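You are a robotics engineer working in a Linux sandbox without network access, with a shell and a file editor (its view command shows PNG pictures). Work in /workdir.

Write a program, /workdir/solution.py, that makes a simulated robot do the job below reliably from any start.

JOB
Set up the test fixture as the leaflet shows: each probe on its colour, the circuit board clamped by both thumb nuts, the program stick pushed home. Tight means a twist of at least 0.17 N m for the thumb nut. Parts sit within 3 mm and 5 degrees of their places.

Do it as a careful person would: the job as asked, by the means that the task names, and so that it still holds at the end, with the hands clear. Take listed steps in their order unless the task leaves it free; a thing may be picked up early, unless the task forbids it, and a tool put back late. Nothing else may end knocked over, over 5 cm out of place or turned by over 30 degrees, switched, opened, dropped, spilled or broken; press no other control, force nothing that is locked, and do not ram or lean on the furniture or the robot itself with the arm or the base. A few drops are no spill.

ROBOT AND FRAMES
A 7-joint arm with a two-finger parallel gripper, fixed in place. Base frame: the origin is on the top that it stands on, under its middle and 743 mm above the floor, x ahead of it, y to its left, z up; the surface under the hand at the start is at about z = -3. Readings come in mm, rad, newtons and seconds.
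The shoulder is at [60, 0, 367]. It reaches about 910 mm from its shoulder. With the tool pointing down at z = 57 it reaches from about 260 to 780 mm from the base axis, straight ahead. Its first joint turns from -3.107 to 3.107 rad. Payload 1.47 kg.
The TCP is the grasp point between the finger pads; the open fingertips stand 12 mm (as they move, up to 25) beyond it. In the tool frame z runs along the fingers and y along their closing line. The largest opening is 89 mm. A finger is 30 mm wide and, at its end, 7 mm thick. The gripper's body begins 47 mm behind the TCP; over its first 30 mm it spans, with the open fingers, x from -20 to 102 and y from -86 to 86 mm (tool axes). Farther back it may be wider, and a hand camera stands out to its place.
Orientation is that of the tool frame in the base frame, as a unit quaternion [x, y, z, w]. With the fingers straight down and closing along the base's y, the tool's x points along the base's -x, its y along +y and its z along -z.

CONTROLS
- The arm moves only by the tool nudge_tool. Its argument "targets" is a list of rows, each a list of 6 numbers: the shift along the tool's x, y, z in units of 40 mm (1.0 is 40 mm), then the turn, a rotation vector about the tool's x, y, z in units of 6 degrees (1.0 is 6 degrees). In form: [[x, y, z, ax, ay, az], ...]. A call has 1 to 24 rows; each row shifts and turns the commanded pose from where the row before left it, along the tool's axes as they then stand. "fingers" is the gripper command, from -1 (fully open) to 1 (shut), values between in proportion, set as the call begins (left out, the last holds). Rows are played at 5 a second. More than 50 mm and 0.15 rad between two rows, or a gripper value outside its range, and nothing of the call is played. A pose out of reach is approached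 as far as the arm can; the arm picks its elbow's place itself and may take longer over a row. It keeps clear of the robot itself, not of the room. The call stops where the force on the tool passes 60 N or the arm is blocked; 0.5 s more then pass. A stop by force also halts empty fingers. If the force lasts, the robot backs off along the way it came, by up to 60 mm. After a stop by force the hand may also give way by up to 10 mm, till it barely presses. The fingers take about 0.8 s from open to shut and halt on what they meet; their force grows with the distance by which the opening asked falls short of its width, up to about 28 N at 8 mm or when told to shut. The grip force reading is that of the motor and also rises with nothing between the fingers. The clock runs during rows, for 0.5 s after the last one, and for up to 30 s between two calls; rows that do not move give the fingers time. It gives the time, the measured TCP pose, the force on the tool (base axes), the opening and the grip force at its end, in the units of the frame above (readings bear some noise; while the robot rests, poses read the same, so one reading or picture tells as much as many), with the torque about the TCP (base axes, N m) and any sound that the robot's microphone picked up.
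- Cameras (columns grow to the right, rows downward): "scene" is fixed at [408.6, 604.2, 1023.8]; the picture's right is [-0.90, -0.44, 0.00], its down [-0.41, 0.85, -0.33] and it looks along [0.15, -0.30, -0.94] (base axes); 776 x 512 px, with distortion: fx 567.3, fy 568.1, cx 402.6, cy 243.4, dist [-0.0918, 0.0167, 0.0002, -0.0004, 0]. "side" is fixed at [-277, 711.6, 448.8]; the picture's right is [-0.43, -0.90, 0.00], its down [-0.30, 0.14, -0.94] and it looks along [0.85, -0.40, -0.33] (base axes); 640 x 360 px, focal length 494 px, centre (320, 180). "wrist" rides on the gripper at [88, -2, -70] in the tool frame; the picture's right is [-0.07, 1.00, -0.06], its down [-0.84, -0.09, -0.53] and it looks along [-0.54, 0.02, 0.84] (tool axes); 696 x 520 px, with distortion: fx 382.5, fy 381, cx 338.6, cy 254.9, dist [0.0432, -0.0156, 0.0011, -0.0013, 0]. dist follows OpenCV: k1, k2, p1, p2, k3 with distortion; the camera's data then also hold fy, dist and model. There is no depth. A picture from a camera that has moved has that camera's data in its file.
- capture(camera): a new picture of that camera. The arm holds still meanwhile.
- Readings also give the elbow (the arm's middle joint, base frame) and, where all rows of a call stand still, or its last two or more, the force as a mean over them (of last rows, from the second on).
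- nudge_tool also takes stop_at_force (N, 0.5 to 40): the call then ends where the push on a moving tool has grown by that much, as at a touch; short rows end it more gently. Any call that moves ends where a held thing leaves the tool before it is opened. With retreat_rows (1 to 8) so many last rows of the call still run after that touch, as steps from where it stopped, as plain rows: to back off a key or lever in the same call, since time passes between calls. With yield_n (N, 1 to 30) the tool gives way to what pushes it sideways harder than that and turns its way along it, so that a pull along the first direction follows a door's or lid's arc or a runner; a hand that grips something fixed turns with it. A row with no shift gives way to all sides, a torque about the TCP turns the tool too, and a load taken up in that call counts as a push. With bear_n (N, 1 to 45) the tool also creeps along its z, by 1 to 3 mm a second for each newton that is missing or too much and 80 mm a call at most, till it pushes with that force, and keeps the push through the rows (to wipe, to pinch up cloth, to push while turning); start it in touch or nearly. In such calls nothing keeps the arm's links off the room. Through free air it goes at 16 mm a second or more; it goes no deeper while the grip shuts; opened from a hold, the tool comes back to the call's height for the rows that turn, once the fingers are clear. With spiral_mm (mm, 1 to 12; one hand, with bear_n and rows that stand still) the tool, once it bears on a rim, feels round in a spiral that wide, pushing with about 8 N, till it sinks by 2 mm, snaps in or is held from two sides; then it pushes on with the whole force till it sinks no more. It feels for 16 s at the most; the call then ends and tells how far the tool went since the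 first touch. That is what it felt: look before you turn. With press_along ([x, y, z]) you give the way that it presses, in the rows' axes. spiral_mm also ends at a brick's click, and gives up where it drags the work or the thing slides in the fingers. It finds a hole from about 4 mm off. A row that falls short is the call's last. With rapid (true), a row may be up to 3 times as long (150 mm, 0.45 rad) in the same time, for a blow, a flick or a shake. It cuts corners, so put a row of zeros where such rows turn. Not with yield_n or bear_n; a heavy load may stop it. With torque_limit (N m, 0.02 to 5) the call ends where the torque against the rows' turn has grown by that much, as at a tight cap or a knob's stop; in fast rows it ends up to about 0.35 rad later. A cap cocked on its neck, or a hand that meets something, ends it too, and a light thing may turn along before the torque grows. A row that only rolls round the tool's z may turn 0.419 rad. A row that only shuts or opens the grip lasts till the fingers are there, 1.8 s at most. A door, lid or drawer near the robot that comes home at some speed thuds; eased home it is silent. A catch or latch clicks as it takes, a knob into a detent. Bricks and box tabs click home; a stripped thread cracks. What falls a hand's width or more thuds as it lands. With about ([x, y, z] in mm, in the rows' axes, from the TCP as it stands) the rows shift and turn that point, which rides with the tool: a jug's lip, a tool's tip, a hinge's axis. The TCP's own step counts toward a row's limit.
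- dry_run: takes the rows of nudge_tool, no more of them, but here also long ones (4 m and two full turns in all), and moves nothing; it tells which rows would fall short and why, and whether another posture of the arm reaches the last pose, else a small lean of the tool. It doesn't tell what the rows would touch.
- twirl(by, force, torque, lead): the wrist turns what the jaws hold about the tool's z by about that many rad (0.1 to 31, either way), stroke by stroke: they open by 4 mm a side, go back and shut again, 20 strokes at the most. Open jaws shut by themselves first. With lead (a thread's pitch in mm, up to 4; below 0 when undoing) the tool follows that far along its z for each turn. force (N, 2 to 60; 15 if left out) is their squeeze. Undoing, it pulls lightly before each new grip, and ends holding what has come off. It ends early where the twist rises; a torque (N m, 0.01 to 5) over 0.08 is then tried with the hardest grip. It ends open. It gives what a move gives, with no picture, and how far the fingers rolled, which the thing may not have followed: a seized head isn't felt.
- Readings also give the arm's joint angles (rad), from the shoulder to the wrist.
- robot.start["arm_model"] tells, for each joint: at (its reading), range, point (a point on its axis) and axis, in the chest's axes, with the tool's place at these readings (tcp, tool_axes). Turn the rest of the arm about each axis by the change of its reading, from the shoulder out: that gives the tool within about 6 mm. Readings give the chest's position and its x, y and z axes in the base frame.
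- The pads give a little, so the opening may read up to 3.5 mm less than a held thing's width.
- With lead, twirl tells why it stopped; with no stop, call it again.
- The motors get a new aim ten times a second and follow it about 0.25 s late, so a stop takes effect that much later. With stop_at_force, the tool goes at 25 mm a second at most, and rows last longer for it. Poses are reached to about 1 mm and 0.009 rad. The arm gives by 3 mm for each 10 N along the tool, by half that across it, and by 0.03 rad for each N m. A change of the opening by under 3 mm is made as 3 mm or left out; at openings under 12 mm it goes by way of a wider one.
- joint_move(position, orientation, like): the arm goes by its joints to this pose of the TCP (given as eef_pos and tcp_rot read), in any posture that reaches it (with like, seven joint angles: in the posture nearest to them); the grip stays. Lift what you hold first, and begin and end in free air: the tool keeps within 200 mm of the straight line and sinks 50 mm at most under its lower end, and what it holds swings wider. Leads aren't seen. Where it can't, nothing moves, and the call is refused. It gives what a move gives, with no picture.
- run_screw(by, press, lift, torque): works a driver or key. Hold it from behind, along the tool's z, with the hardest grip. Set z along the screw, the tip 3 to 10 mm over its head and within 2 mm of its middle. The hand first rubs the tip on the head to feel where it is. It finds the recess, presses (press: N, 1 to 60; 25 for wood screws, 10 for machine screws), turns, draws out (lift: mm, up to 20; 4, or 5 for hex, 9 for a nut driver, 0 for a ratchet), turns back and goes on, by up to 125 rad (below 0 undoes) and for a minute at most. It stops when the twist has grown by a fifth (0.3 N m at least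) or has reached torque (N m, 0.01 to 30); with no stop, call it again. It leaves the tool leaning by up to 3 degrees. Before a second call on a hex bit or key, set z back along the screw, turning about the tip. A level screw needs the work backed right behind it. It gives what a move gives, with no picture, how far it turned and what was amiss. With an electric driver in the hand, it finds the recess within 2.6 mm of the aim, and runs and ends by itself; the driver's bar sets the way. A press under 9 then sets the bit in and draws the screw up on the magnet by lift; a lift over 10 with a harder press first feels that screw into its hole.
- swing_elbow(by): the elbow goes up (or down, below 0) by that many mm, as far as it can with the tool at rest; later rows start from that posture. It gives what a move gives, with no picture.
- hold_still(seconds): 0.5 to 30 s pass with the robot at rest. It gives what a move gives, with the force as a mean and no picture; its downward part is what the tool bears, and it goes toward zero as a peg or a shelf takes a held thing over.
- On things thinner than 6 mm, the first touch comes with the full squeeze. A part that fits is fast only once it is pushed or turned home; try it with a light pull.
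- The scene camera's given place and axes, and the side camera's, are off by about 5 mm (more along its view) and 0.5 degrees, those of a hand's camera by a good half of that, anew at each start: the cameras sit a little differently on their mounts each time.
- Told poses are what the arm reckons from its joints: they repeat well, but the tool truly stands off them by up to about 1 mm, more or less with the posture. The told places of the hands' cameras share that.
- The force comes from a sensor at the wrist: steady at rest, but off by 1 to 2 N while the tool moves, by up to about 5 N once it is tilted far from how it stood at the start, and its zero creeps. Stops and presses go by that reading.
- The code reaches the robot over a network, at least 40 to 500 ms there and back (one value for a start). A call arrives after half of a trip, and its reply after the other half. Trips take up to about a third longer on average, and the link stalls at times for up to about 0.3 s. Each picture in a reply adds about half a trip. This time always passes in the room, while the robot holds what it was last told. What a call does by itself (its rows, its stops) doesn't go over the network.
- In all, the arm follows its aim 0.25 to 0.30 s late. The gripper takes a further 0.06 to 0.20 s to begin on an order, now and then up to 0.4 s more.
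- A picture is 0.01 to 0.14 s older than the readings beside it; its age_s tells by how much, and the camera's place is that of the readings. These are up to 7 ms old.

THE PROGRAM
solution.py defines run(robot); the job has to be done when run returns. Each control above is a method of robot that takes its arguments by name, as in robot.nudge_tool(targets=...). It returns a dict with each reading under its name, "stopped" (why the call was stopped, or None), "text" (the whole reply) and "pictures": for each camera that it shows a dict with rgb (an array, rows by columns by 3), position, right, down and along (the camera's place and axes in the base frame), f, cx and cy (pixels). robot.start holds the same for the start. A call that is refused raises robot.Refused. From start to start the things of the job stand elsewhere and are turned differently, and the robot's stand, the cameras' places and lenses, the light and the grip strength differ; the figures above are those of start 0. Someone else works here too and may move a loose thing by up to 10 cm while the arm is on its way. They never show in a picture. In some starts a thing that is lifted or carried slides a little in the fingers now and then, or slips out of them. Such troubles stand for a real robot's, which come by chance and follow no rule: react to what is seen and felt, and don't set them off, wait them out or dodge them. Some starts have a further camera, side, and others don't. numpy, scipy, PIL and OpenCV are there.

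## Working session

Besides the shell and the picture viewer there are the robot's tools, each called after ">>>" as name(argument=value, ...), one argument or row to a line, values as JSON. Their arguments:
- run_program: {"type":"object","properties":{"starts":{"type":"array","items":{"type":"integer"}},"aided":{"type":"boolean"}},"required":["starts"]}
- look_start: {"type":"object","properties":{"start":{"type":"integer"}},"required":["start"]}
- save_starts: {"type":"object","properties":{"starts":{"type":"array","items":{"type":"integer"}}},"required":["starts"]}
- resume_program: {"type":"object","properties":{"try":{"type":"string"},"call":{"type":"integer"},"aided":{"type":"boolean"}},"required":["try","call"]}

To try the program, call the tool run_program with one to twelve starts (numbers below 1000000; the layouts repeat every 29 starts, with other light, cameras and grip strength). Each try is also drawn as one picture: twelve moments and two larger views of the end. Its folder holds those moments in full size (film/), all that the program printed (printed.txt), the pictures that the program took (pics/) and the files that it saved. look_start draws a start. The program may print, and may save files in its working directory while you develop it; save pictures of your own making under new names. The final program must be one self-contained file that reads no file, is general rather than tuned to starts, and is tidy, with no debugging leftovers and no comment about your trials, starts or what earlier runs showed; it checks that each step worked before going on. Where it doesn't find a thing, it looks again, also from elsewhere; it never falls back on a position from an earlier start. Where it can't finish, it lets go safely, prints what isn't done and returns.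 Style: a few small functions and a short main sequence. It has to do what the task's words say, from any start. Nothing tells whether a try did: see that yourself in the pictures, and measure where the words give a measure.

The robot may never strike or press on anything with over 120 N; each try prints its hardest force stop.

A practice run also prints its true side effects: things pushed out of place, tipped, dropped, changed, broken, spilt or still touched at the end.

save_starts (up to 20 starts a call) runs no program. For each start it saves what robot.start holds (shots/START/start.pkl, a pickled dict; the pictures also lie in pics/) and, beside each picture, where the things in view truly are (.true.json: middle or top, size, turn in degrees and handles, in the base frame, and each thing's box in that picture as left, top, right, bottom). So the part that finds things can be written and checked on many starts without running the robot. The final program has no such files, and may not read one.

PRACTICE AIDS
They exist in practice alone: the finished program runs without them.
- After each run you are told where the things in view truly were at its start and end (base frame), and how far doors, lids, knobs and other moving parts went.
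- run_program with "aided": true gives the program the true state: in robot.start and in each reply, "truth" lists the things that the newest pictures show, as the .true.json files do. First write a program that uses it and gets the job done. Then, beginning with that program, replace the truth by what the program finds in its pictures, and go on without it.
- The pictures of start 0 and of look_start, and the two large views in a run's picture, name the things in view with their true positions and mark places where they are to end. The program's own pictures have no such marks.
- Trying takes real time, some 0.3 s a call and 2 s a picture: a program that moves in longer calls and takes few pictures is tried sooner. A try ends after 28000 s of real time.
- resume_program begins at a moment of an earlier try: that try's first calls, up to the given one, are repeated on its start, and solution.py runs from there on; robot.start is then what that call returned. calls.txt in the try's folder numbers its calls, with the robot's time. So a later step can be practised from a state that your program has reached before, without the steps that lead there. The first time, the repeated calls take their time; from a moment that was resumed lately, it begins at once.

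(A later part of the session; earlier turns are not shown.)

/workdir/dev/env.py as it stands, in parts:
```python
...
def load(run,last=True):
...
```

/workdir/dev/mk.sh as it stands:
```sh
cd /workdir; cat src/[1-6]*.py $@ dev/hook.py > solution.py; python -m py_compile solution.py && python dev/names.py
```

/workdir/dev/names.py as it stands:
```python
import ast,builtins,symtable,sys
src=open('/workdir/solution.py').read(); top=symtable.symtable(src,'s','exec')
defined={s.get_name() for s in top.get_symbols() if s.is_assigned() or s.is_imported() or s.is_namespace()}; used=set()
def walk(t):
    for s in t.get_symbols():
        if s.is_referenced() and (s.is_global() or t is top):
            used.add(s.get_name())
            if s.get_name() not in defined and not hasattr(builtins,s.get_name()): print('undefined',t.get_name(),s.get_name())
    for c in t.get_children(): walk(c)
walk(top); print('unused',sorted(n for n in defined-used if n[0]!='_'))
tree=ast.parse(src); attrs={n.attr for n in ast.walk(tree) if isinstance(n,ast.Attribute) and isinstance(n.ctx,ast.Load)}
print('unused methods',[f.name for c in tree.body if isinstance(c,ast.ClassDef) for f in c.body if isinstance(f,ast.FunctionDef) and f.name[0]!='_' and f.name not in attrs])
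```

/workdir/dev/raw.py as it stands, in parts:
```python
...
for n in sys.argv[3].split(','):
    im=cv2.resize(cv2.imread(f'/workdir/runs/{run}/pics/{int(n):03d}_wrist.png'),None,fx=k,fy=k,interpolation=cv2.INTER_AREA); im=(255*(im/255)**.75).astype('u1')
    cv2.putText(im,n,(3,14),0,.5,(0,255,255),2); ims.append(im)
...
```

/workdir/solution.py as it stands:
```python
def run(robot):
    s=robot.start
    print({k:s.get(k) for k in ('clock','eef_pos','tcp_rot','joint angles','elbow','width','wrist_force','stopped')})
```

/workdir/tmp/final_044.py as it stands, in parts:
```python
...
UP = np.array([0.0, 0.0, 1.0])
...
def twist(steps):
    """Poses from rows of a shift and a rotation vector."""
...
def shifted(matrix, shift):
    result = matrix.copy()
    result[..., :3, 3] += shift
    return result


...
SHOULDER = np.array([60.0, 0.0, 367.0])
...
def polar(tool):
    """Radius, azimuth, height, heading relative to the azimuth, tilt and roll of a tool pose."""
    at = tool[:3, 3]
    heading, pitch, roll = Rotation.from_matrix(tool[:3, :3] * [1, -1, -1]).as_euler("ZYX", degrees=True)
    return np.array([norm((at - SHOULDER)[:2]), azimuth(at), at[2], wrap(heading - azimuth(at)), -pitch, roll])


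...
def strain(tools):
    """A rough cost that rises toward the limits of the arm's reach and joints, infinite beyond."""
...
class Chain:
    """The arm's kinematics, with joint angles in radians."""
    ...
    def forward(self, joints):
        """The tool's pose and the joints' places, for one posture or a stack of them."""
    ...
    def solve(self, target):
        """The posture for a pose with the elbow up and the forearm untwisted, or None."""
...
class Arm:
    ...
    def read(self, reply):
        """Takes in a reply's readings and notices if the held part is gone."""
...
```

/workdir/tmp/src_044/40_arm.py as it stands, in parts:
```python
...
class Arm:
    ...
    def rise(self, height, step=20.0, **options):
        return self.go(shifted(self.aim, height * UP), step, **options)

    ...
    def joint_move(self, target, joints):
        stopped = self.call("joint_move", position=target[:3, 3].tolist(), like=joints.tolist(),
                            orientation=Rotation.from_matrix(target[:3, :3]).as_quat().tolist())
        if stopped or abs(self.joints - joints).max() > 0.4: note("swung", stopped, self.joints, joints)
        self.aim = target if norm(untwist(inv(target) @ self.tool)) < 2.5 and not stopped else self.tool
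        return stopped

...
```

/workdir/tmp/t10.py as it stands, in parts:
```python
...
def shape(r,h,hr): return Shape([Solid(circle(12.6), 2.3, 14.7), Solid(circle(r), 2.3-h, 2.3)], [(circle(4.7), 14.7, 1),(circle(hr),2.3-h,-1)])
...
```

```bash
cd /workdir; cat src/50_bench.py | sed -n 1,75p; grep -n "def look_from" -A22 src/55_find.py src/50_bench.py; grep -n "def aimed" -A14 src/5*.py; grep -n "def survey" -A22 src/5*.py
```

```text
# ---------------------------------------------------------------- finding the bench

def tinted(rgb, colour):
    """Which pixels have a colour, given as in Kind."""
    hue, saturation, _ = cv2.split(cv2.cvtColor(rgb.astype(np.float32), cv2.COLOR_RGB2HSV))
    return (abs(wrap(hue - colour[0])) <= colour[1]) & (saturation >= colour[2]) & (saturation <= colour[3])


def colour_cast(view):
    """The tint that a camera gives to the grey things in its picture."""
    greys = view.smooth[tinted(view.smooth, (0, 180, 0, 0.3)) & (abs(view.smooth[..., 1] - 130) < 70)]
    return np.median(greys / greys[:, 1:2], axis=0) if len(greys) else np.ones(3)


def mat_centre(view):
    """The middle of the largest strongly green patch that a fixed camera sees, or None."""
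    green = tinted(view.smooth / colour_cast(view), (160, 30, 0.35, 1))
    labels, count = ndimage.label(ndimage.binary_opening(green & (view.smooth[..., 1] > 25)))
    if not count:
        return None
    pixels = np.argwhere(labels == 1 + np.bincount(labels.ravel())[1:].argmax())[:, ::-1]
    middle = cv2.minAreaRect(view.ground(pixels, 0)[:, :2].astype(np.float32))[0]
    return np.r_[middle, 0] if len(pixels) > 2000 and 250 < norm(middle) < 800 else None


def spot_fixture(view):
    """The fixture's rough pose in a picture from high above, and its agreement."""
    middle = view.ground(view.centre[None], 30)[0]
    chart = Chart(pose(middle), (-380, -380), (380, 380), 2.0)
    top = FIXTURE.points[:, 2] == 0
    score, turn = chart.match(chart.edges([view], 0), FIXTURE.points[top], FIXTURE.tangents[top], range(0, 360, 3))
    cell = np.unravel_index(score.argmax(), score.shape)
    guesses = [pose(middle + [*chart.cells[cell], 0], turn[cell] + half) for half in (0, 180)]
    found = [search(FIXTURE, [view], guess, [2, 2, 5, 0, 0, 1.5])[0] for guess in guesses]
    return max((fit(FIXTURE, [view], at, [3, 3, 8, 0, 0, 2]) for at in found), key=lambda pair: pair[1])


def aimed(arm, tool, spot, distance, ray=(0, -0.12)):
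    """The tool's pose moved, without turning, to where the camera sees a spot along a given ray."""
    return shifted(tool, spot - carry(tool @ arm.camera, distance * unit(np.r_[ray, 1])))


def look_from(arm, terrain, tool):
    """A picture from a pose, or from as near to it as the arm goes with ease."""
    travel(arm, terrain, eased(arm, terrain.above(tool, carried_points(arm)))[0])
    return arm.look()


def find_fixture(arm):
    """Looks down from high over the mat, or else from places round it, until the fixture shows."""
    arm.rise(max(430 - arm.tool[2, 3], 0), 40)
    centre = mat_centre(View(arm.robot.capture(camera="scene")["pictures"]["scene"]))
    around = azimuth(arm.tool[:3, 3] if centre is None else centre)
    for turn, radius in [(0, 400), (-20, 400), (20, 400), (0, 520), (-45, 400), (45, 400), (-70, 400), (70, 400)]:
        above = hand(carry(pose(SHOULDER, around + turn), [radius, 0, 25]), around + turn, 25)
        joints = arm.chain.solve(above)
        if joints is not None:
            arm.joint_move(above, joints)
        view = arm.look()
        place, score = spot_fixture(view)
        if score > 0.4:
            arm.white = colour_cast(view)
            return place
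    raise Setback("the fixture was not found")


def circle_fixture(arm, bench):
    """Pictures of the fixture from many sides, each with it in another part of the frame."""
    outward = azimuth(bench.fixture[:3, 3])
    front = np.sign(wrap(heading_of(bench.fixture) - 90 - outward))
    terrain, views = bench.terrain(), []
    for turn, tilt, distance, x, y in [(-30, 15, 240, 0, -20), (0, -8, 220, 0, -80), (0, 0, 180, 0, 10),
                                       (45, 25, 190, 0, -20), (90, -8, 210, -70, -20), (90, -8, 210, 70, -20),
                                       (135, 5, 200, 0, -20)]:
        spot = carry(bench.fixture, [x, y, 0])
src/50_bench.py:43:def look_from(arm, terrain, tool):
src/50_bench.py-44-    """A picture from a pose, or from as near to it as the arm goes with ease."""
src/50_bench.py-45-    travel(arm, terrain, eased(arm, terrain.above(tool, carried_points(arm)))[0])
src/50_bench.py-46-    return arm.look()
src/50_bench.py-47-
src/50_bench.py-48-
src/50_bench.py-49-def find_fixture(arm):
src/50_bench.py-50-    """Looks down from high over the mat, or else from places round it, until the fixture shows."""
src/50_bench.py-51-    arm.rise(max(430 - arm.tool[2, 3], 0), 40)
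src/50_bench.py-52-    centre = mat_centre(View(arm.robot.capture(camera="scene")["pictures"]["scene"]))
src/50_bench.py-53-    around = azimuth(arm.tool[:3, 3] if centre is None else centre)
src/50_bench.py-54-    for turn, radius in [(0, 400), (-20, 400), (20, 400), (0, 520), (-45, 400), (45, 400), (-70, 400), (70, 400)]:
src/50_bench.py-55-        above = hand(carry(pose(SHOULDER, around + turn), [radius, 0, 25]), around + turn, 25)
src/50_bench.py-56-        joints = arm.chain.solve(above)
src/50_bench.py-57-        if joints is not None:
src/50_bench.py-58-            arm.joint_move(above, joints)
src/50_bench.py-59-        view = arm.look()
src/50_bench.py-60-        place, score = spot_fixture(view)
src/50_bench.py-61-        if score > 0.4:
src/50_bench.py-62-            arm.white = colour_cast(view)
src/50_bench.py-63-            return place
src/50_bench.py-64-    raise Setback("the fixture was not found")
src/50_bench.py-65-
src/50_bench.py:38:def aimed(arm, tool, spot, distance, ray=(0, -0.12)):
src/50_bench.py-39-    """The tool's pose moved, without turning, to where the camera sees a spot along a given ray."""
src/50_bench.py-40-    return shifted(tool, spot - carry(tool @ arm.camera, distance * unit(np.r_[ray, 1])))
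src/50_bench.py-41-
src/50_bench.py-42-
src/50_bench.py-43-def look_from(arm, terrain, tool):
src/50_bench.py-44-    """A picture from a pose, or from as near to it as the arm goes with ease."""
src/50_bench.py-45-    travel(arm, terrain, eased(arm, terrain.above(tool, carried_points(arm)))[0])
src/50_bench.py-46-    return arm.look()
src/50_bench.py-47-
src/50_bench.py-48-
src/50_bench.py-49-def find_fixture(arm):
src/50_bench.py-50-    """Looks down from high over the mat, or else from places round it, until the fixture shows."""
src/50_bench.py-51-    arm.rise(max(430 - arm.tool[2, 3], 0), 40)
src/50_bench.py-52-    centre = mat_centre(View(arm.robot.capture(camera="scene")["pictures"]["scene"]))
src/50_bench.py:120:def survey(arm, bench):
src/50_bench.py-121-    """Pictures of the whole bench, each time from other places."""
src/50_bench.py-122-    terrain, side = bench.terrain(), np.sign(carry(inv(bench.chart.frame), SHOULDER)[0])
src/50_bench.py-123-    shift = [(0, 0, 0), (40, -45, 0), (-40, 35, 0)][bench.surveys % 3]
src/50_bench.py-124-    spots = [(-90, 40), (-260, 20), (-260, -150), (-80, -180), (90, -180), (260, -160), (260, 20), (90, 40)]
src/50_bench.py-125-    bench.surveys += 1
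src/50_bench.py-126-    return [overlook(arm, terrain, carry(bench.chart.frame, np.add((side * x, y, MAT), shift)), 280) for x, y in spots]
src/50_bench.py-127-
src/50_bench.py-128-
src/50_bench.py-129-def ring_colours(views, fixture):
src/50_bench.py-130-    """For each ring on the fixture, the kind of probe that has its colour."""
src/50_bench.py-131-    kinds, shares = [RED, YELLOW, BLUE] * 2, []
src/50_bench.py-132-    for ring in RINGS:
src/50_bench.py-133-        pixels = [view.project(carry(fixture, rim(circle(6.8, *ring), 0)[0])) for view in views]
src/50_bench.py-134-        shown = np.vstack([sample(view.smooth, at)[sample(view.open_area, at) > 0] for view, at in zip(views, pixels)])
src/50_bench.py-135-        shares.append([tinted(shown[None], kind.colour).mean() for kind in kinds])
src/50_bench.py-136-    return [kinds[index] for index in linear_sum_assignment(shares, maximize=True)[1]]
src/50_bench.py-137-
src/50_bench.py-138-
src/50_bench.py-139-def explore(arm):
src/50_bench.py-140-    """Finds the fixture, calibrates the wrist camera on it, finds the parts and reads the rings' colours."""
src/50_bench.py-141-    bench = Bench(find_fixture(arm))
src/50_bench.py-142-    around, over = circle_fixture(arm, bench), survey(arm, bench)
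```

```bash
cd /workdir && cp tmp/final_044.py solution.py; for r in runs/0[23]*/log.txt; do tr '|' '\n' < $r | grep -E "^ ?refused" | sed "s|^|$(echo $r | cut -d/ -f2) |"; done > tmp/ref.txt; wc -l tmp/ref.txt; sed -E 's/^[^ ]+ +//; s/\([-0-9. ]+\) *$//; s/[0-9.]+/N/g' tmp/ref.txt | sort | uniq -c | sort -rn | head; grep -E "^0(25|39)" tmp/ref.txt | sed -E 's/refused joint_move.*\(/(/' | head -50; ls runs/*/log.txt | wc -l
```

```text
124 tmp/ref.txt
    124 refused joint_move it found no way there; nothing moved 
025_start21  (203.3 -21.4 209.6 0.8 -4.8 -0.1) 
025_start21  (197.3 -8.6 208.7 1.9 -5.1 0.1) 
025_start21  (189.8 -54.7 208.7 1.6 -4.9 0) 
025_start21  (396.4 -33.4 202.7 0.8 19.9 0.2) 
025_start21  (208.7 -21.9 209.1 1.7 -5 0.2) 
025_start21  (196.7 -8.7 208.1 2 -5.1 0.1) 
025_start21  (189.5 -54.7 209.6 1.6 -4.6 0) 
025_start21  (396.8 -33.4 202.9 0.8 20 0) 
025_start21  (209.2 -21.9 208.8 1.7 -4.9 -0.1) 
025_start21  (196.3 -8.3 208.3 1.5 -4.8 -0.1) 
025_start21  (396.5 -33.4 202.4 0.9 20.2 0) 
025_start21  (208.8 -21.9 208.7 1.8 -5.1 0.1) 
025_start21  (196.6 -8.4 208.8 1.9 -4.9 -0.2) 
025_start21  (189.5 -54.7 208.9 1.4 -5.3 -0.1) 
025_start21  (396.5 -33.4 202.1 0.7 20.3 0.1) 
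025_start21  (209.2 -22 208.5 1.6 -5 -0.1) 
025_start21  (199.9 -63.6 208.2 1.9 -5.3 -0.1) 
025_start21  (197.4 -8.5 208.6 1.6 -4.9 -0.1) 
025_start21  (189.4 -54.7 208.7 1.7 -5.2 0.1) 
025_start21  (396.4 -33.4 202.5 0.7 19.9 0.1) 
025_start21  (209.5 -21.9 209 1.9 -5 0.2) 
025_start21  (196.9 -8.4 209 1.6 -4.8 0.2) 
025_start21  (190.4 -54.9 209.5 2 -4.9 -0.1) 
025_start21  (396.8 -33.4 203.3 0.6 20.1 0.2) 
025_start21  (208.7 -21.8 209.3 1.5 -4.9 -0.2) 
025_start21  (197.2 -8.4 209.4 1.5 -5 -0.2) 
025_start21  (190.8 -55 207.8 1.9 -5.1 0.2) 
025_start21  (396.5 -33.4 202.8 0.7 20 0) 
025_start21  (208.8 -21.9 208.9 1.5 -4.8 0.1) 
025_start21  (196.7 -8.7 208.9 2.1 -5 -0.2) 
025_start21  (189.1 -54.7 208.2 1.7 -4.9 0.3) 
025_start21  (396.6 -33.5 203.3 0.7 19.8 0.1) 
025_start21  (208.8 -21.9 208.7 1.5 -4.9 0) 
025_start21  (197.5 -8.5 208.5 1.8 -5 -0.2) 
025_start21  (189.9 -55 208.1 1.9 -5 0.3) 
025_start21  (396.9 -33.4 203 0.7 19.8 -0.1) 
025_start26  (445.3 19.3 82.8 27.4 23.1 -21.1) 
025_start6  (232.3 36.5 98.2 -32.3 -1.9 5.5) 
025_start8  (488.9 39.9 91.3 -76.6 13.6 22.5) 
039_start21  (203.7 -21.3 209.2 0.7 -4.8 -0.1) 
039_start58  (264.4 41.2 201.9 1.6 10.1 0.2) 
039_start63  (288 77.4 184.8 -43 24.8 -0.2) 
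039_start63  (226.8 85.4 180.2 -66.2 27.9 -0.2) 
039_start63  (226.4 85.6 180.3 -66.9 27.9 0) 
039_start65  (459.5 52.6 109.1 -67.6 14 19.7) 
039_start67  (366.9 -2.6 76.3 10.3 42.9 9.6) 
039_start82  (309.4 -90.4 193.8 0.3 12.4 0.4) 
72
```

```bash
cd /workdir && sed -n 75,120p src/50_bench.py; sed -n 139,175p src/50_bench.py; python - <<'E'
import pickle
d=pickle.load(open('shots/9/start.pkl','rb'))
print(d['arm_model']); print(d['joint angles'],d['elbow'],d['eef_pos'])
E
```

```text
        spot = carry(bench.fixture, [x, y, 0])
        with suppress(Blocked):
            views.append(look_from(arm, terrain, aimed(arm, hand(spot, outward + front * turn, tilt), spot, distance)))
    return views


def calibrate(views, fixture):
    """The fixture's exact pose, and how the wrist camera sits off its told place."""
    spread, marks, singles = np.array([5, 5, 5, 0, 0, 2, 3, 3, 5, 0.4, 0.4, 0.4]), FIXTURE.points[::9], []
    for view in views:
        if (sample(view.open_area, view.project(carry(fixture, marks))) > 0).mean() > 0.7:
            place, _ = search(FIXTURE, [view], fixture, [4, 4, 4, 0, 0, 0.7])
            singles.append((view, *fit(FIXTURE, [view], place, [3, 3, 3, 0.5, 0.5, 1])))
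    singles = [(view, place) for view, place, score in singles if score > 0.4]
    if len(singles) < 4:
        raise Setback("the fixture showed in too few pictures")

    def place_in(trial, view):
        return view.eye @ inv(view.told @ twist(trial[6:])) @ fixture @ twist(trial[:6])

    def misfit(scaled):
        return np.concatenate([scaled] + [
            (view.project(carry(place_in(scaled * spread, view), marks)) - view.project(carry(place, marks))).ravel()
            for view, place in singles])

    rough = least_squares(misfit, np.zeros(12), loss="soft_l1").x * spread
    exact = rough + refine(FIXTURE, [view for view, _ in singles],
                           lambda trial, view: place_in(rough + trial, view), spread)
    return fixture @ twist(exact[:6]), twist(exact[6:])


def overlook(arm, terrain, spot, distance, turns=(0, -30, 30, -60, 60)):
    """A picture from as nearly straight over a spot as the arm finds easy."""
    choices = np.array(list(itertools.product(turns, range(-5, 50, 5), (0, 40, 80, 120))))
    inward = unit((SHOULDER - spot) * [1, 1, 0]) * distance / 280
    tools = np.array([aimed(arm, hand(spot, azimuth(spot) + turn, tilt), spot + back * inward, distance)
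                      for turn, tilt, back in choices])
    aside = norm((tools @ arm.camera)[:, :2, 3] - spot[:2], axis=1)
    costs = terrain.cost(tools, carried_points(arm)) + (aside / 60) ** 2 + abs(choices) @ [1 / 60, 0, 1 / 100]
    for tool in tools[costs.argsort()[:20]]:
        with suppress(Blocked):
            return look_from(arm, terrain, tool)
    return arm.look()


def survey(arm, bench):
def explore(arm):
    """Finds the fixture, calibrates the wrist camera on it, finds the parts and reads the rings' colours."""
    bench = Bench(find_fixture(arm))
    around, over = circle_fixture(arm, bench), survey(arm, bench)
    fixture, arm.correction = calibrate(around + over, bench.fixture)
    for view in around + over:
        view.eye = view.told @ arm.correction
    bench = Bench(fixture, surveys=1)
    bench.update(over)
    return bench, ring_colours(around, fixture)


{'at': [1.0074, -0.6086, -0.51906, 2.64487, -0.33004, 1.06675, -2.40925], 'range': [[-3.05433, 3.05433], [-2.02458, 2.05949], [-3.05433, 3.05433], [-0.05236, 3.15905], [-3.05433, 3.05433], [-1.65806, 3.10669], [-3.05433, 3.05433]], 'point': [[60.0, 0.0, 0.0], [60.0, 0.0, 0.0], [-29.5, -141.6, 240.4], [12.5, -123.9, 266.5], [278.2, 81.9, 164.6], [278.2, 81.9, 164.6], [334.5, 132.6, 67.4]], 'axis': [[0.0, 0.0, 1.0], [-0.8455, 0.534, 0.0], [-0.3053, -0.4833, 0.8205], [-0.5168, 0.8078, 0.2836], [0.6495, 0.5857, -0.4848], [-0.6696, 0.7427, 0.0002], [-0.0017, -0.0013, -1.0]], 'slides': [False, False, False, False, False, False, False], 'tcp': [334.3, 132.4, -82.4], 'tool_axes': [[-1.0, -0.0013, 0.0017], [-0.0013, 1.0, -0.0013], [-0.0017, -0.0013, -1.0]]}
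[1.007, -0.609, -0.518, 2.644, -0.33, 1.066, -2.409] [12.9, -124.2, 633.0] [334.2, 132.6, 284.4]
```

```bash
cd /workdir && for r in runs/0[123]*/log.txt; do tr '|' '\n' < $r | grep -E "^ ?swung" | sed "s|^|$(echo $r | cut -d/ -f2) |"; done | sed 's/refused: it found no way there; nothing moved/R/; s/swung//' > tmp/sw.txt; wc -l tmp/sw.txt; grep -v "025_start21" tmp/sw.txt | awk '{k=$1; c[k]++; if(c[k]<=4) print}' | tail -60
```

```text
237 tmp/sw.txt
020_start6   R (0.9 -0.4 -0.2 3.1 0.4 0.5 0.2) (0.7 0.1 0.1 3.1 1.1 0 -0.3) 
021_start11   R (-0.6 -0.7 -0.1 3.1 0.5 0.8 -2) (-0.7 -0.7 -0.1 3.1 0.5 0.9 -2)
021_start11   R (-1 -0.6 -0.1 3.1 0.5 1.1 -2.5) (-0.2 -0.6 -0.2 3.1 0.8 0.4 -1.7) 
021_start11   R (-0.6 -0.7 -0.1 3.1 0.5 0.8 -2) (-0.9 -0.8 0.2 3.1 0.7 1 -2.2) 
021_start11   R (-1 -0.6 -0.1 3.1 0.5 1.1 -2.5) (-0.2 -0.6 -0.2 3.1 0.8 0.4 -1.7) 
021_start12   R (1.3 0.3 0 2.5 0.8 -0.2 0.4) (1.3 0.3 0 2.6 1.5 -0.7 -0.4) 
021_start13   R (1.6 -0.6 0 3.1 -0.5 1.2 2.7) (1.7 -0.6 0 3.1 -0.5 1.2 2.7)
021_start13   R (0 -0.7 0.5 3.1 0.5 0.9 0) (-0.4 -1 1 3.1 0.9 1.1 -0.4) 
021_start13   R (1.4 0.3 0 2.6 0.9 -0.2 0.5) (1.3 0.4 0.1 2.6 1.7 -0.6 -0.3) 
021_start14   R (1.2 -0.6 0.1 3.1 -0.5 1.1 2.5) (1.6 -0.7 -0.4 3.1 -0.7 1.3 2.7)
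021_start14   None (0 0.4 0.2 2.5 0.5 -0.2 -0.4) (0 0.4 0 2.5 0 -0.2 0) 
021_start14   R (0.3 -0.7 0.5 3.1 0.5 0.7 0.4) (0 -0.9 0.9 3.1 0.9 0.9 0.1) 
021_start14   R (-0.7 -0.6 0 3.1 0.5 1.1 -2.6) (-1 -0.7 0.2 3.1 0.6 1.2 -2.7) 
021_start15   R (0 -0.8 0.5 3.1 0.5 0.9 0.1) (-0.4 -1.1 1.1 3.1 1 1.2 -0.2) 
021_start16   R (0.1 -1 0 3.1 0 1 0.1) (-0.5 -1.5 0.7 3.1 0.7 1.5 -0.5) 
022_start17   R (1.4 -0.6 0.1 3.1 -0.5 1.2 2.6) (1.5 -0.6 0.1 3.1 -0.5 1.2 2.7) 
022_start17   R (1 -0.3 0 3.1 0.2 0.1 0.9) (1.1 -0.3 0 3.1 0.9 -0.2 0.3) 
022_start17   R (-0.1 -0.7 -0.1 3.1 0.6 0.7 -1.7) (-0.6 -0.8 -0.1 3.1 0.5 1.1 -2.2) 
022_start17   R (-0.4 -0.9 -0.4 3.1 0.3 1 -2) (-0.6 -0.8 -0.1 3.1 0.5 1.1 -2.2) 
022_start18   R (-0.2 -0.7 0.5 3.1 0.5 0.7 -0.2) (-0.5 -0.9 1 3.1 1 0.9 -0.6) 
022_start25   R (-0.1 -0.8 0.5 3.1 0.5 0.9 -0.1) (-0.5 -1.1 1 3.1 1 1.2 -0.4) 
022_start27   R (1.4 -0.6 0.1 3.1 -0.5 1.1 2.5) (1.9 -0.8 -0.3 3.1 -0.7 1.3 2.7)
022_start27   R (-0.1 -0.7 -0.1 3.1 0.5 1 -2.3) (-0.8 -1 0.6 3.1 0.9 1.5 -2.7) 
022_start27   R (0.1 -0.8 0 3.1 0 0.9 -0.1) (-0.3 -1 0.5 3.1 0.5 1.1 -0.4) 
022_start27   R (1.4 -0.6 0.1 3.1 -0.5 1.1 2.5) (2.1 -0.9 -0.6 3.1 -0.8 1.5 2.8) 
022_start28   R (-0.6 -0.7 -0.1 3.1 0.5 0.8 -2) (-0.7 -0.8 0 3.1 0.6 0.9 -2) 
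022_start28   R (-0.4 -0.8 -0.4 3.1 0.2 0.8 -1.8) (-0.6 -0.8 -0.1 3.1 0.5 0.9 -1.9)
022_start28   R (0 -0.7 0.5 3.1 0.4 0.7 0) (-0.3 -0.9 0.9 3.1 0.9 0.9 -0.3) 
025_start22   None (0.6 0 0.4 2.8 0 0.3 -0.7) (1 0 0 2.8 0 0.3 -0.7) 
025_start26   R (0.5 0.5 0 2.6 0.5 -0.5 -0.7) (0.4 0.3 0.1 2.5 1.1 0.1 -1.6) 
025_start6   R (0.6 -0.1 0.1 3.1 0.6 0.2 0.1) (0.7 0.1 0.1 3.1 1.1 0 -0.3) 
025_start8   R (0.9 0.5 0.1 2.4 1 -0.3 0.5) (0.8 0.5 0.1 2.4 1.7 -0.8 -0.3) 
027_start27   the force on the tool passed its limit at 107 N (the readings are from after the stop); the commanded pose is now the measured one (1 0.6 -1.4 2.1 0.6 1 1.8) (0.9 0.6 -1.2 2.2 0.5 0.8 1.6) 
027_start27   the force on the tool passed its limit at 73 N (the readings are from after the stop); the commanded pose is now the measured one (0.9 0.5 -1.3 2.2 0.5 0.9 1.6) (0.6 0.3 -0.7 2.5 0.3 0.4 0.9) 
027_start27   the force on the tool passed its limit at 85 N (the readings are from after the stop); the commanded pose is now the measured one (0.8 0.4 -1.2 2.2 0.4 0.8 1.5) (0.6 0.3 -0.6 2.5 0.2 0.2 0.8) 
027_start27   the force on the tool passed its limit at 90 N (the readings are from after the stop); the commanded pose is now the measured one (0.7 0.3 -1.1 2.2 0.4 0.8 1.3) (0.5 0.2 -0.6 2.5 0.2 0.4 0.7) 
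034_start21   R (-0.1 -0.8 0 3 0 1 0) (-1 -0.9 0 3.1 0 1 0) 
034_start21   R (-0.4 -1 -0.7 3 -0.6 1.2 0.4) (-0.7 -0.8 -0.3 3 -0.3 0.7 0.2) 
034_start21   R (-0.6 -0.2 0 2.8 0 0.2 0) (-0.5 -0.7 0 3.1 0 0.6 0) 
034_start21   R (-0.4 -0.7 0 3 0 1 0) (-1.1 -0.8 0 3 0 1 0) 
035_start21   R (-0.1 -0.8 0 3 0 1 0) (-1 -0.9 0 3.1 0 1 0) 
035_start21   R (-0.3 -1.1 -0.8 3 -0.7 1.3 0.6) (-0.6 -0.8 -0.4 3 -0.4 0.8 0.3) 
035_start21   R (-0.6 -0.2 0 2.8 0 0.2 0) (-0.5 -0.7 0 3.1 0 0.6 0) 
035_start21   R (-0.4 -0.7 0 3 0 1 0) (-1.1 -0.8 0 3 0 1 0) 
036_start22   R (1 0.2 0 2.8 0.7 -0.5 -0.2) (0.8 0.1 0.1 2.6 1 0.1 -1.3) 
037_start21   R (-0.2 -0.8 0 3 0 1 0) (-1 -0.9 0 3.1 0 1 0) 
037_start21   R (-0.4 -1 -0.7 3 -0.6 1.2 0.4) (-0.7 -0.8 -0.3 3 -0.3 0.7 0.2) 
037_start21   R (-0.6 -0.2 0 2.8 0 0.2 0) (-0.5 -0.7 0 3.1 0 0.6 0) 
037_start21   R (-0.4 -0.7 0 3 0 1 0) (-1.1 -0.8 0 3 0 1 0) 
038_start21   R (-0.1 -0.8 0 3 0 1 0) (-1 -0.9 0 3.1 0 1 0) 
038_start21   R (-0.2 -1.1 -0.8 3 -0.7 1.3 0.6) (-0.6 -0.8 -0.4 3 -0.4 0.8 0.3) 
038_start21   R (-0.6 -0.2 0 2.8 0 0.2 0) (-0.5 -0.7 0 3.1 0 0.6 0) 
039_start21   R (-0.4 -0.8 0 3 0 1 0) (-1.1 -0.8 0 3 0 1 0)
039_start58   R (0.7 -0.7 0 3.1 0 0.6 -0.1) (-0.5 -0.8 -0.1 3.1 0.4 0.9 -1.9) 
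039_start63   R (1.3 -0.5 0.1 3.1 -0.7 0.4 1.5) (2.1 -0.6 0.1 3.1 -0.5 1 2.3) 
039_start63   R (1.6 -0.7 0.3 3.1 -0.4 0.7 1.9) (1.9 -0.7 0.1 3.1 -0.5 0.9 2.1) 
039_start63   R (1.6 -0.7 0.3 3.1 -0.4 0.7 1.9) (2.2 -0.5 0.1 3.1 -0.6 1 2.5) 
039_start65   R (1.1 0.4 0 2.5 0.9 -0.2 0.4) (1.1 0.4 0.1 2.5 1.7 -0.6 -0.4) 
039_start67   R (-0.5 0.7 0.1 2.8 -0.6 -1.1 -0.2) (-0.3 1 0 2.9 -0.3 -1.6 -0.2) 
039_start82   R (-1.6 -0.4 0 3 0 0.4 0) (-1.6 -0.8 0 3.1 0 0.8 0)
```

```bash
cd /workdir && cat dev/env.py; cat dev/st.py; cat > tmp/j.py <<'E'
import sys,pickle; sys.path.insert(0,'/workdir')
exec(open('/workdir/tmp/final_044.py').read())
np.set_printoptions(precision=2,suppress=True,linewidth=200)
ch=Chain(pickle.load(open('shots/9/start.pkl','rb')))
for j4 in (2.8,2.9,3.0,3.05,3.1,3.15):
    _,p=ch.forward(np.array([0,0,0,j4,0,0,0.])); print(j4,norm(p[5]-SHOULDER).round(1))
t=twist(np.r_[406.2, 55.9, 175.7,Rotation.from_quat([0.867, -0.001, 0.498, 0.001]).as_rotvec(degrees=True)])
print(polar(t),ch.solve(t),strain(t))
T,p=ch.forward(np.array([1.56, 1.196, -1.0, 3.103, 0.072, -1.356, 1.236])); print(T[:3,3],p[3],p[5])
for dz in (0,-30,-60,-100,30,60,120): print(dz,ch.solve(shifted(t,dz*UP)))
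E
python tmp/j.py
```

```text
import glob,pickle,sys,time
for f in sorted(glob.glob('/workdir/src/*.py')): exec(compile(open(f).read(),f,'exec'))
np.set_printoptions(precision=2,suppress=True,linewidth=200)
def load(run,last=True):
    run=glob.glob(f'/workdir/runs/{run}')[0]
    L=pickle.load(open(run+'/shots.pkl','rb'))
    class Lazy:
        def __len__(s): return len(L)
        def __getitem__(s,i):
            if isinstance(i,slice): return [s[k] for k in range(len(L))[i]]
            d=L[i]; W=[x for x in L if x['mount'] is not None][-1]
            v=View(d['pic'],W['correction'] if d['mount'] is not None else np.eye(4),W['mount'] if d['mount'] is not None else None,d['width'],W.get('white',(1,1,1))); v.tag=d['tag']; v.n=i; v.log=d; return v
    z=Lazy(); z.L=L; z.dir=run
    if 'white' not in L[-1]: [x for x in L if x['mount'] is not None][-1]['white']=colour_cast(z[2])
    return z
def draw(view,items,k=1,box=None,gamma=1):
    im=view.rgb
    x0,y0=0,0
    if box is not None:
        c=view.project(items[0][1][:3,3]) if np.isscalar(box) else None
        x0,y0,x1,y1=(int(np.clip(c[0]-box,0,696-2*box)),int(np.clip(c[1]-box,0,520-2*box)),0,0) if c is not None else box
        if c is not None: x1,y1=x0+2*box,y0+2*box
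        im=im[y0:y1,x0:x1]
    im=cv2.resize((255*(im/255)**gamma).astype(np.uint8),None,fx=k,fy=k,interpolation=cv2.INTER_CUBIC)
    for sh,T in items:
        p,n=view.outline(sh,T)
        if len(p):
            for q in (view.project(carry(T,p))-[x0,y0]+.5)*k-.5: cv2.circle(im,(int(round(q[0])),int(round(q[1]))),1 if k>1.5 else 0,(255,0,255),-1)
    return im
def tile(ims,w=1400,out='/workdir/tmp/a.png',labels=None):
    ims=[np.ascontiguousarray(i) for i in ims]
    if labels:
        for i,l in zip(ims,labels): cv2.putText(i,str(l),(3,13),0,.42,(0,0,0),3); cv2.putText(i,str(l),(3,13),0,.42,(255,255,0))
    c=min(len(ims),max(1,w//ims[0].shape[1]))
    while len(ims)%c: ims.append(0*ims[0])
    cv2.imwrite(out,np.vstack([np.hstack(ims[i:i+c]) for i in range(0,len(ims),c)])[...,::-1])
def note(*a): pass
exec(open('/workdir/dev/env.py').read())
_h=open('/workdir/dev/hook.py').read(); exec(_h[_h.index('_KN='):_h.index('_S=[]')])
def state(run,i=-1):
    d=pickle.load(open(f'/workdir/runs/{run}/states.pkl','rb'))[i]; arm,b=_restore(None,d); arm.tool=arm.aim; arm.width=OPEN; arm.joints=arm.chain.solve(arm.aim); return arm,b
2.8 240.3
2.9 210.8
3.0 181.0
3.05 166.2
3.1 151.4
3.15 136.7
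[350.68   9.17 175.7   -9.26  59.75  -0.08] [ 0.41  0.65 -0.    3.05  0.35 -1.56  0.21] 6.219357591758442
[406.19  55.7  175.44] [107.12 282.52 447.76] [180.27 -16.05 277.96]
0 [ 0.41  0.65 -0.    3.05  0.35 -1.56  0.21]
-30 [ 0.55  0.84 -0.14  2.98  0.34 -1.63  0.36]
-60 [ 0.77  1.03 -0.29  2.91  0.37 -1.63  0.59]
-100 [ 0.87  1.23 -0.32  2.8   0.43 -1.63  0.73]
30 [ 0.44  0.44 -0.01  3.12  0.37 -1.42  0.17]
60 None
120 [ 1.64 -0.54 -0.94  3.13  0.98 -1.15 -0.61]
```

```bash
cd /workdir && cat > tmp/exp9.py <<'E'

def run(robot):
    arm=Arm(robot); arm.rise(max(430-arm.height,0),40)
    def jm(q):
        q=np.array(q,float); s=arm.joint_move(arm.chain.forward(q)[0],q)
        return 'R' if s and 'refused' in s else 'S' if s else '.' if abs(arm.joints-q).max()<.15 else '%.1f'%abs(arm.joints-q).max()
    print(jm([0,-.1,0,2.2,0,.8,0]),jm([0,0,0,2.3,0,.1,0]),jm([0,0.1,0,2.5,0,-.5,0]))
    for j4,j2 in ((2.5,.1),(2.95,.2)):
      for j5 in (0,.7):
        for j7 in (0,.8,1.6,2.5,1.2,-.8,-1.6):
            out=[jm([0,j2,0,j4,j5,j6,j7]) for j6 in (-.9,-1.1,-1.2,-1.3,-1.4,-1.5,-1.6)]
            print(j4,j5,j7,*out,round(arm.height)); jm([0,j2,0,j4,j5,-.9,j7])
    jm([0,0.1,0,2.5,0,-.5,0]),jm([0,0,0,2.3,0,.1,0]),jm([0,-.1,0,2.2,0,.8,0])
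    for j1 in (0,-.6,-1.1,-.5,.2,.8,1.5):
        out=[]
        for j2 in (-.6,-.8,-.95):
            jm([j1,-.5,0,2.6,0,1.04,0])
            out+=[''.join(jm([j1,j2,0,j4,0,3.2-j4-j2,0]) for j4 in (2.85,2.9,2.95,3.0,3.04,3.07,3.1)),polar(arm.tool)[[0,2,4]].round()]
        print(j1,*out); jm([j1,-.5,0,2.6,0,1.04,0])
E
sh dev/mk.sh tmp/exp9.py
```

```text
unused []
unused methods []
```

>>> run_program(
  starts=[0],
  aided=true,
)

```text
start 0: the program ran to its end; ended at 473 s after 406 calls; force stops 0; side effects: none; picture: runs/047_start0/film.png
truly, at the start (base frame, mm): red probe middle [685.0, 307.0, 25.0], turned -84.0 degrees; yellow probe middle [713.0, 387.0, 27.0], turned -173.0 degrees; blue probe middle [668.0, 382.0, 27.0], turned -173.0 degrees; blue probe middle [759.0, 393.0, 27.0], turned 8.0 degrees; red probe middle [765.0, 343.0, 27.0], turned -173.0 degrees; yellow probe middle [724.0, 311.0, 25.0], turned -157.0 degrees; locating pin middle [622.0, 376.0, 31.0], turned -173.0 degrees; locating pin middle [628.0, 327.0, 31.0], turned -173.0 degrees; spacer sleeve middle [325.0, 166.0, 16.0], turned -67.0 degrees; spacer sleeve middle [328.0, 293.0, 16.0], turned -127.0 degrees; carrier plate middle [716.0, 202.0, 24.0], turned 15.0 degrees; circuit board middle [247.0, 135.0, 28.0], turned -141.0 degrees; clamp bridge middle [241.0, 218.0, 22.0], turned 12.0 degrees; thumb nut middle [389.0, 352.0, 17.0], turned -36.0 degrees; thumb nut middle [331.0, 363.0, 17.0], turned -124.0 degrees; program stick middle [234.0, 267.0, 15.0], turned 164.0 degrees
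truly, at the end (base frame, mm): red probe middle [685.0, 307.0, 25.0], turned -84.0 degrees; yellow probe middle [713.0, 387.0, 27.0], turned -173.0 degrees; blue probe middle [668.0, 382.0, 27.0], turned -173.0 degrees; blue probe middle [759.0, 393.0, 27.0], turned 8.0 degrees; red probe middle [765.0, 343.0, 27.0], turned -173.0 degrees; yellow probe middle [724.0, 311.0, 25.0], turned -157.0 degrees; locating pin middle [622.0, 376.0, 31.0], turned -173.0 degrees; locating pin middle [628.0, 327.0, 31.0], turned -173.0 degrees; spacer sleeve middle [325.0, 166.0, 16.0], turned -67.0 degrees; spacer sleeve middle [328.0, 293.0, 16.0], turned -127.0 degrees; carrier plate middle [716.0, 202.0, 24.0], turned 15.0 degrees; circuit board middle [247.0, 135.0, 28.0], turned -141.0 degrees; clamp bridge middle [241.0, 218.0, 22.0], turned 12.0 degrees; thumb nut middle [389.0, 352.0, 17.0], turned -36.0 degrees; thumb nut middle [331.0, 363.0, 17.0], turned -124.0 degrees; program stick middle [234.0, 267.0, 15.0], turned 164.0 degrees
. . .
2.5 0 0 . . . . . . . 597
2.5 0 0.8 . . . . . . . 597
2.5 0 1.6 . . . . . . . 597
2.5 0 2.5 . . . . . . . 597
2.5 0 1.2 . . . . . . . 597
2.5 0 -0.8 . . . . . . . 597
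2.5 0 -1.6 . . . . . . . 597
2.5 0.7 0 . . . . . . . 568
2.5 0.7 0.8 . . . . . . . 567
2.5 0.7 1.6 . . . . . . . 567
2.5 0.7 2.5 . . . . . . . 567
2.5 0.7 1.2 . . . . . . . 567
2.5 0.7 -0.8 . . . . . . . 567
2.5 0.7 -1.6 . 0.1 0.2 . . . . 568
2.95 0 0 . . . . . . . 382
2.95 0 0.8 . . . . . . . 382
2.95 0 1.6 . . . . . . . 382
2.95 0 2.5 . . . . . . . 382
2.95 0 1.2 . . . . . . . 382
2.95 0 -0.8 . . . . . . . 382
2.95 0 -1.6 . . . . . . . 381
2.95 0.7 0 . . . . . . . 382
2.95 0.7 0.8 . . . . . . . 382
2.95 0.7 1.6 . . . . . . . 382
2.95 0.7 2.5 . . . . . . . 382
2.95 0.7 1.2 . . . . . . . 382
2.95 0.7 -0.8 . . . . . . . 382
2.95 0.7 -1.6 . . . . . . . 382
0 ....... [206. 159.  -3.] ....... [195. 187.  -3.] ....... [183. 207.  -3.]
-0.6 ....... [207. 159.  -3.] RRRRRRR [317. 297.   0.] RRRRRRR [317. 297.   0.]
-1.1 ....... [206. 159.  -3.] RRRRRRR [317. 297.  -0.] RRRRRRR [317. 296.  -0.]
-0.5 ....... [206. 160.  -3.] RRRRRRR [317. 297.  -0.] RRRRRRR [317. 297.   0.]
0.2 ....... [207. 160.  -3.] ....... [195. 188.  -3.] ....... [183. 207.  -3.]
0.8 ....... [206. 159.  -4.] ....... [195. 187.  -3.] ....... [183. 206.  -3.]
1.5 ....... [206. 159.  -3.] ....... [195. 187.  -3.] ....... [182. 206.  -3.]
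real 322 cpu 1 MB 107
```

```bash
cd /workdir && cp tmp/final_044.py solution.py; python - <<'E'
import json,glob,numpy as np,re
fs=sorted(glob.glob('runs/044_start1055/pics/*_wrist.json'),key=lambda f:int(re.findall(r'(\d+)_wrist',f)[0]))
o=[]
for f in fs:
    n=int(re.findall(r'(\d+)_wrist',f)[0]); d=json.load(open(f)); p=np.array(d['position']); a=np.array(d['along']); g=p-a*(p[2]-20)/a[2]
    if p[2]<250 and g[0]>620: o.append('%d:(%d,%d,h%d)'%(n,g[0],g[1],p[2]))
print(' '.join(o))
E
awk '$2<190' runs/044_start1055/calls.txt | awk '{printf "%s:%s:%s ", $1,int($2),substr($4,1,3)} END{print ""}' | cut -c500-1800
```

```text
76:(635,178,h164) 80:(704,200,h141) 120:(640,105,h165) 123:(709,124,h141) 169:(683,177,h164) 172:(741,200,h142) 216:(780,135,h191) 219:(865,163,h179) 292:(752,92,h161) 295:(727,151,h134) 337:(737,139,h169) 340:(815,156,h166) 378:(727,211,h168) 381:(784,227,h159) 399:(779,189,h178) 404:(872,214,h190) 426:(623,2,h228) 447:(620,4,h202) 453:(731,211,h166) 456:(808,234,h173) 658:(626,-18,h180) 747:(633,71,h172)
67:joi 53:68:hol 54:68:cap 55:70:joi 56:73:joi 57:74:hol 58:74:cap 59:106:nud 60:108:joi 61:110:joi 62:111:hol 63:111:cap 64:113:joi 65:114:hol 66:114:cap 67:116:nud 68:118:nud 69:119:nud 70:121:nud 71:123:nud 72:124:nud 73:126:joi 74:128:joi 75:129:hol 76:129:cap 77:131:joi 78:132:hol 79:132:cap 80:134:nud 81:135:nud 82:136:nud 83:137:nud 84:138:nud 85:140:nud 86:141:nud 87:143:nud 88:145:nud 89:146:joi 90:147:hol 91:147:cap 92:149:joi 93:150:hol 94:150:cap 95:152:nud 96:153:joi 97:155:joi 98:157:joi 99:158:hol 100:159:cap 101:160:joi 102:161:hol 103:162:cap 104:163:nud 105:165:nud 106:166:nud 107:167:nud 108:168:nud 109:169:nud 110:171:nud 111:172:nud 112:174:joi 113:176:joi 114:177:hol 115:177:cap 116:180:joi 117:181:hol 118:181:cap 119:183:nud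 120:184:nud 121:185:nud 122:186:nud 123:187:nud 124:188:nud 125:189:nud 126:189:nud 
```

View /workdir/runs/044_start1055/film.png

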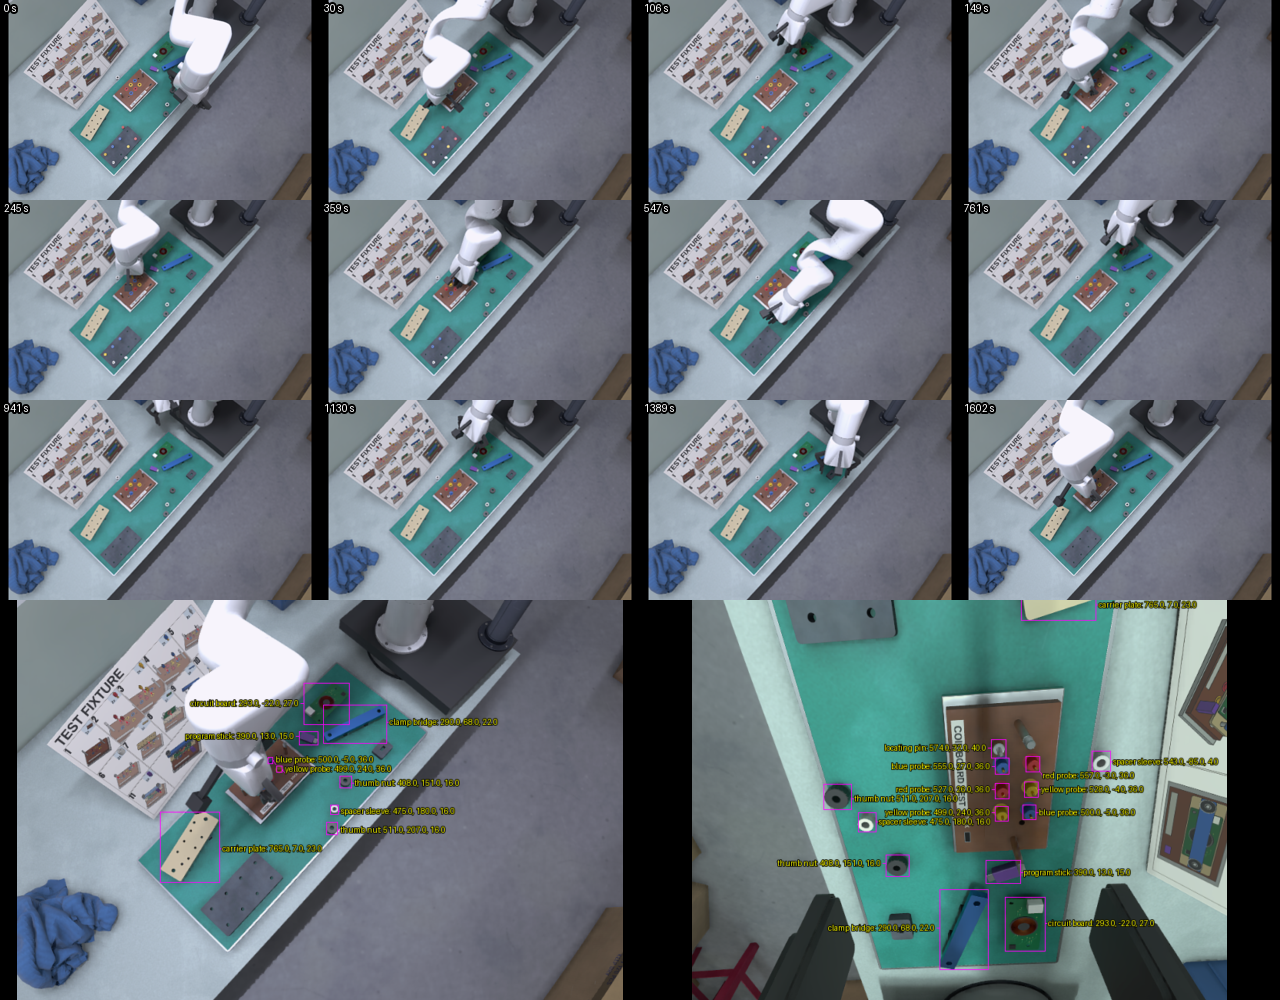

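```bash
cd /workdir && cat > dev/zoom.py <<'E'
# zoom.py RUN x,y,z half scale n,n,...  : crops of raw wrist pictures round a base-frame point
import sys,cv2,json,numpy as np
run=sys.argv[1]; P=np.array([float(v) for v in sys.argv[2].split(',')]); h=int(sys.argv[3]); k=float(sys.argv[4]); ims=[]
for n in sys.argv[5].split(','):
    f=f'/workdir/runs/{run}/pics/{int(n):03d}_wrist'; d=json.load(open(f+'.json')); im=cv2.imread(f+'.png')
    q=np.array([d['right'],d['down'],d['along']])@(P-d['position']); u,v=d['cx']+d['f']*q[0]/q[2],d['cy']+d['fy']*q[1]/q[2]
    x,y=int(np.clip(u-h,0,696-2*h)),int(np.clip(v-h,0,520-2*h))
    im=cv2.resize((255*(im[y:y+2*h,x:x+2*h]/255)**.8).astype('u1'),None,fx=k,fy=k,interpolation=cv2.INTER_CUBIC)
    cv2.putText(im,n,(3,14),0,.5,(0,255,255),2); ims.append(im)
c=min(len(ims),max(1,1400//ims[0].shape[1]))
while len(ims)%c: ims.append(0*ims[0])
cv2.imwrite('/workdir/tmp/a.png',np.vstack([np.hstack(ims[i:i+c]) for i in range(0,len(ims),c)]))
E
python dev/zoom.py 044_start1055 771,221,28 70 2.4 80,172,340,378,381,399,453,456; awk '$2>365 && $2<425' runs/044_start1055/calls.txt | awk '{printf "%s:%s:%s ", $1,$2,substr($4,1,3)} END{print ""}'
```

```text
237:365.2:nud 238:366.1:nud 239:367.1:nud 240:368.1:nud 241:369.1:nud 242:370.2:nud 243:372.0:nud 244:373.5:nud 245:374.8:joi 246:376.1:hol 247:376.3:cap 248:378.4:joi 249:379.6:hol 250:379.8:cap 251:383.9:nud 252:385.3:joi 253:386.9:joi 254:388.4:joi 255:390.4:joi 256:391.6:joi 257:392.8:hol 258:393.0:cap 259:395.0:joi 260:396.1:hol 261:396.4:cap 262:398.6:nud 263:400.3:nud 264:401.9:nud 265:403.4:nud 266:404.4:nud 267:406.1:joi 268:407.8:joi 269:409.1:hol 270:409.2:cap 271:410.5:joi 272:411.7:hol 273:412.0:cap 274:413.8:nud 275:414.7:nud 276:415.7:nud 277:416.6:nud 278:417.6:nud 279:418.5:nud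 280:419.4:nud 281:420.4:nud 282:421.4:nud 283:422.9:nud 284:424.1:nud 
```

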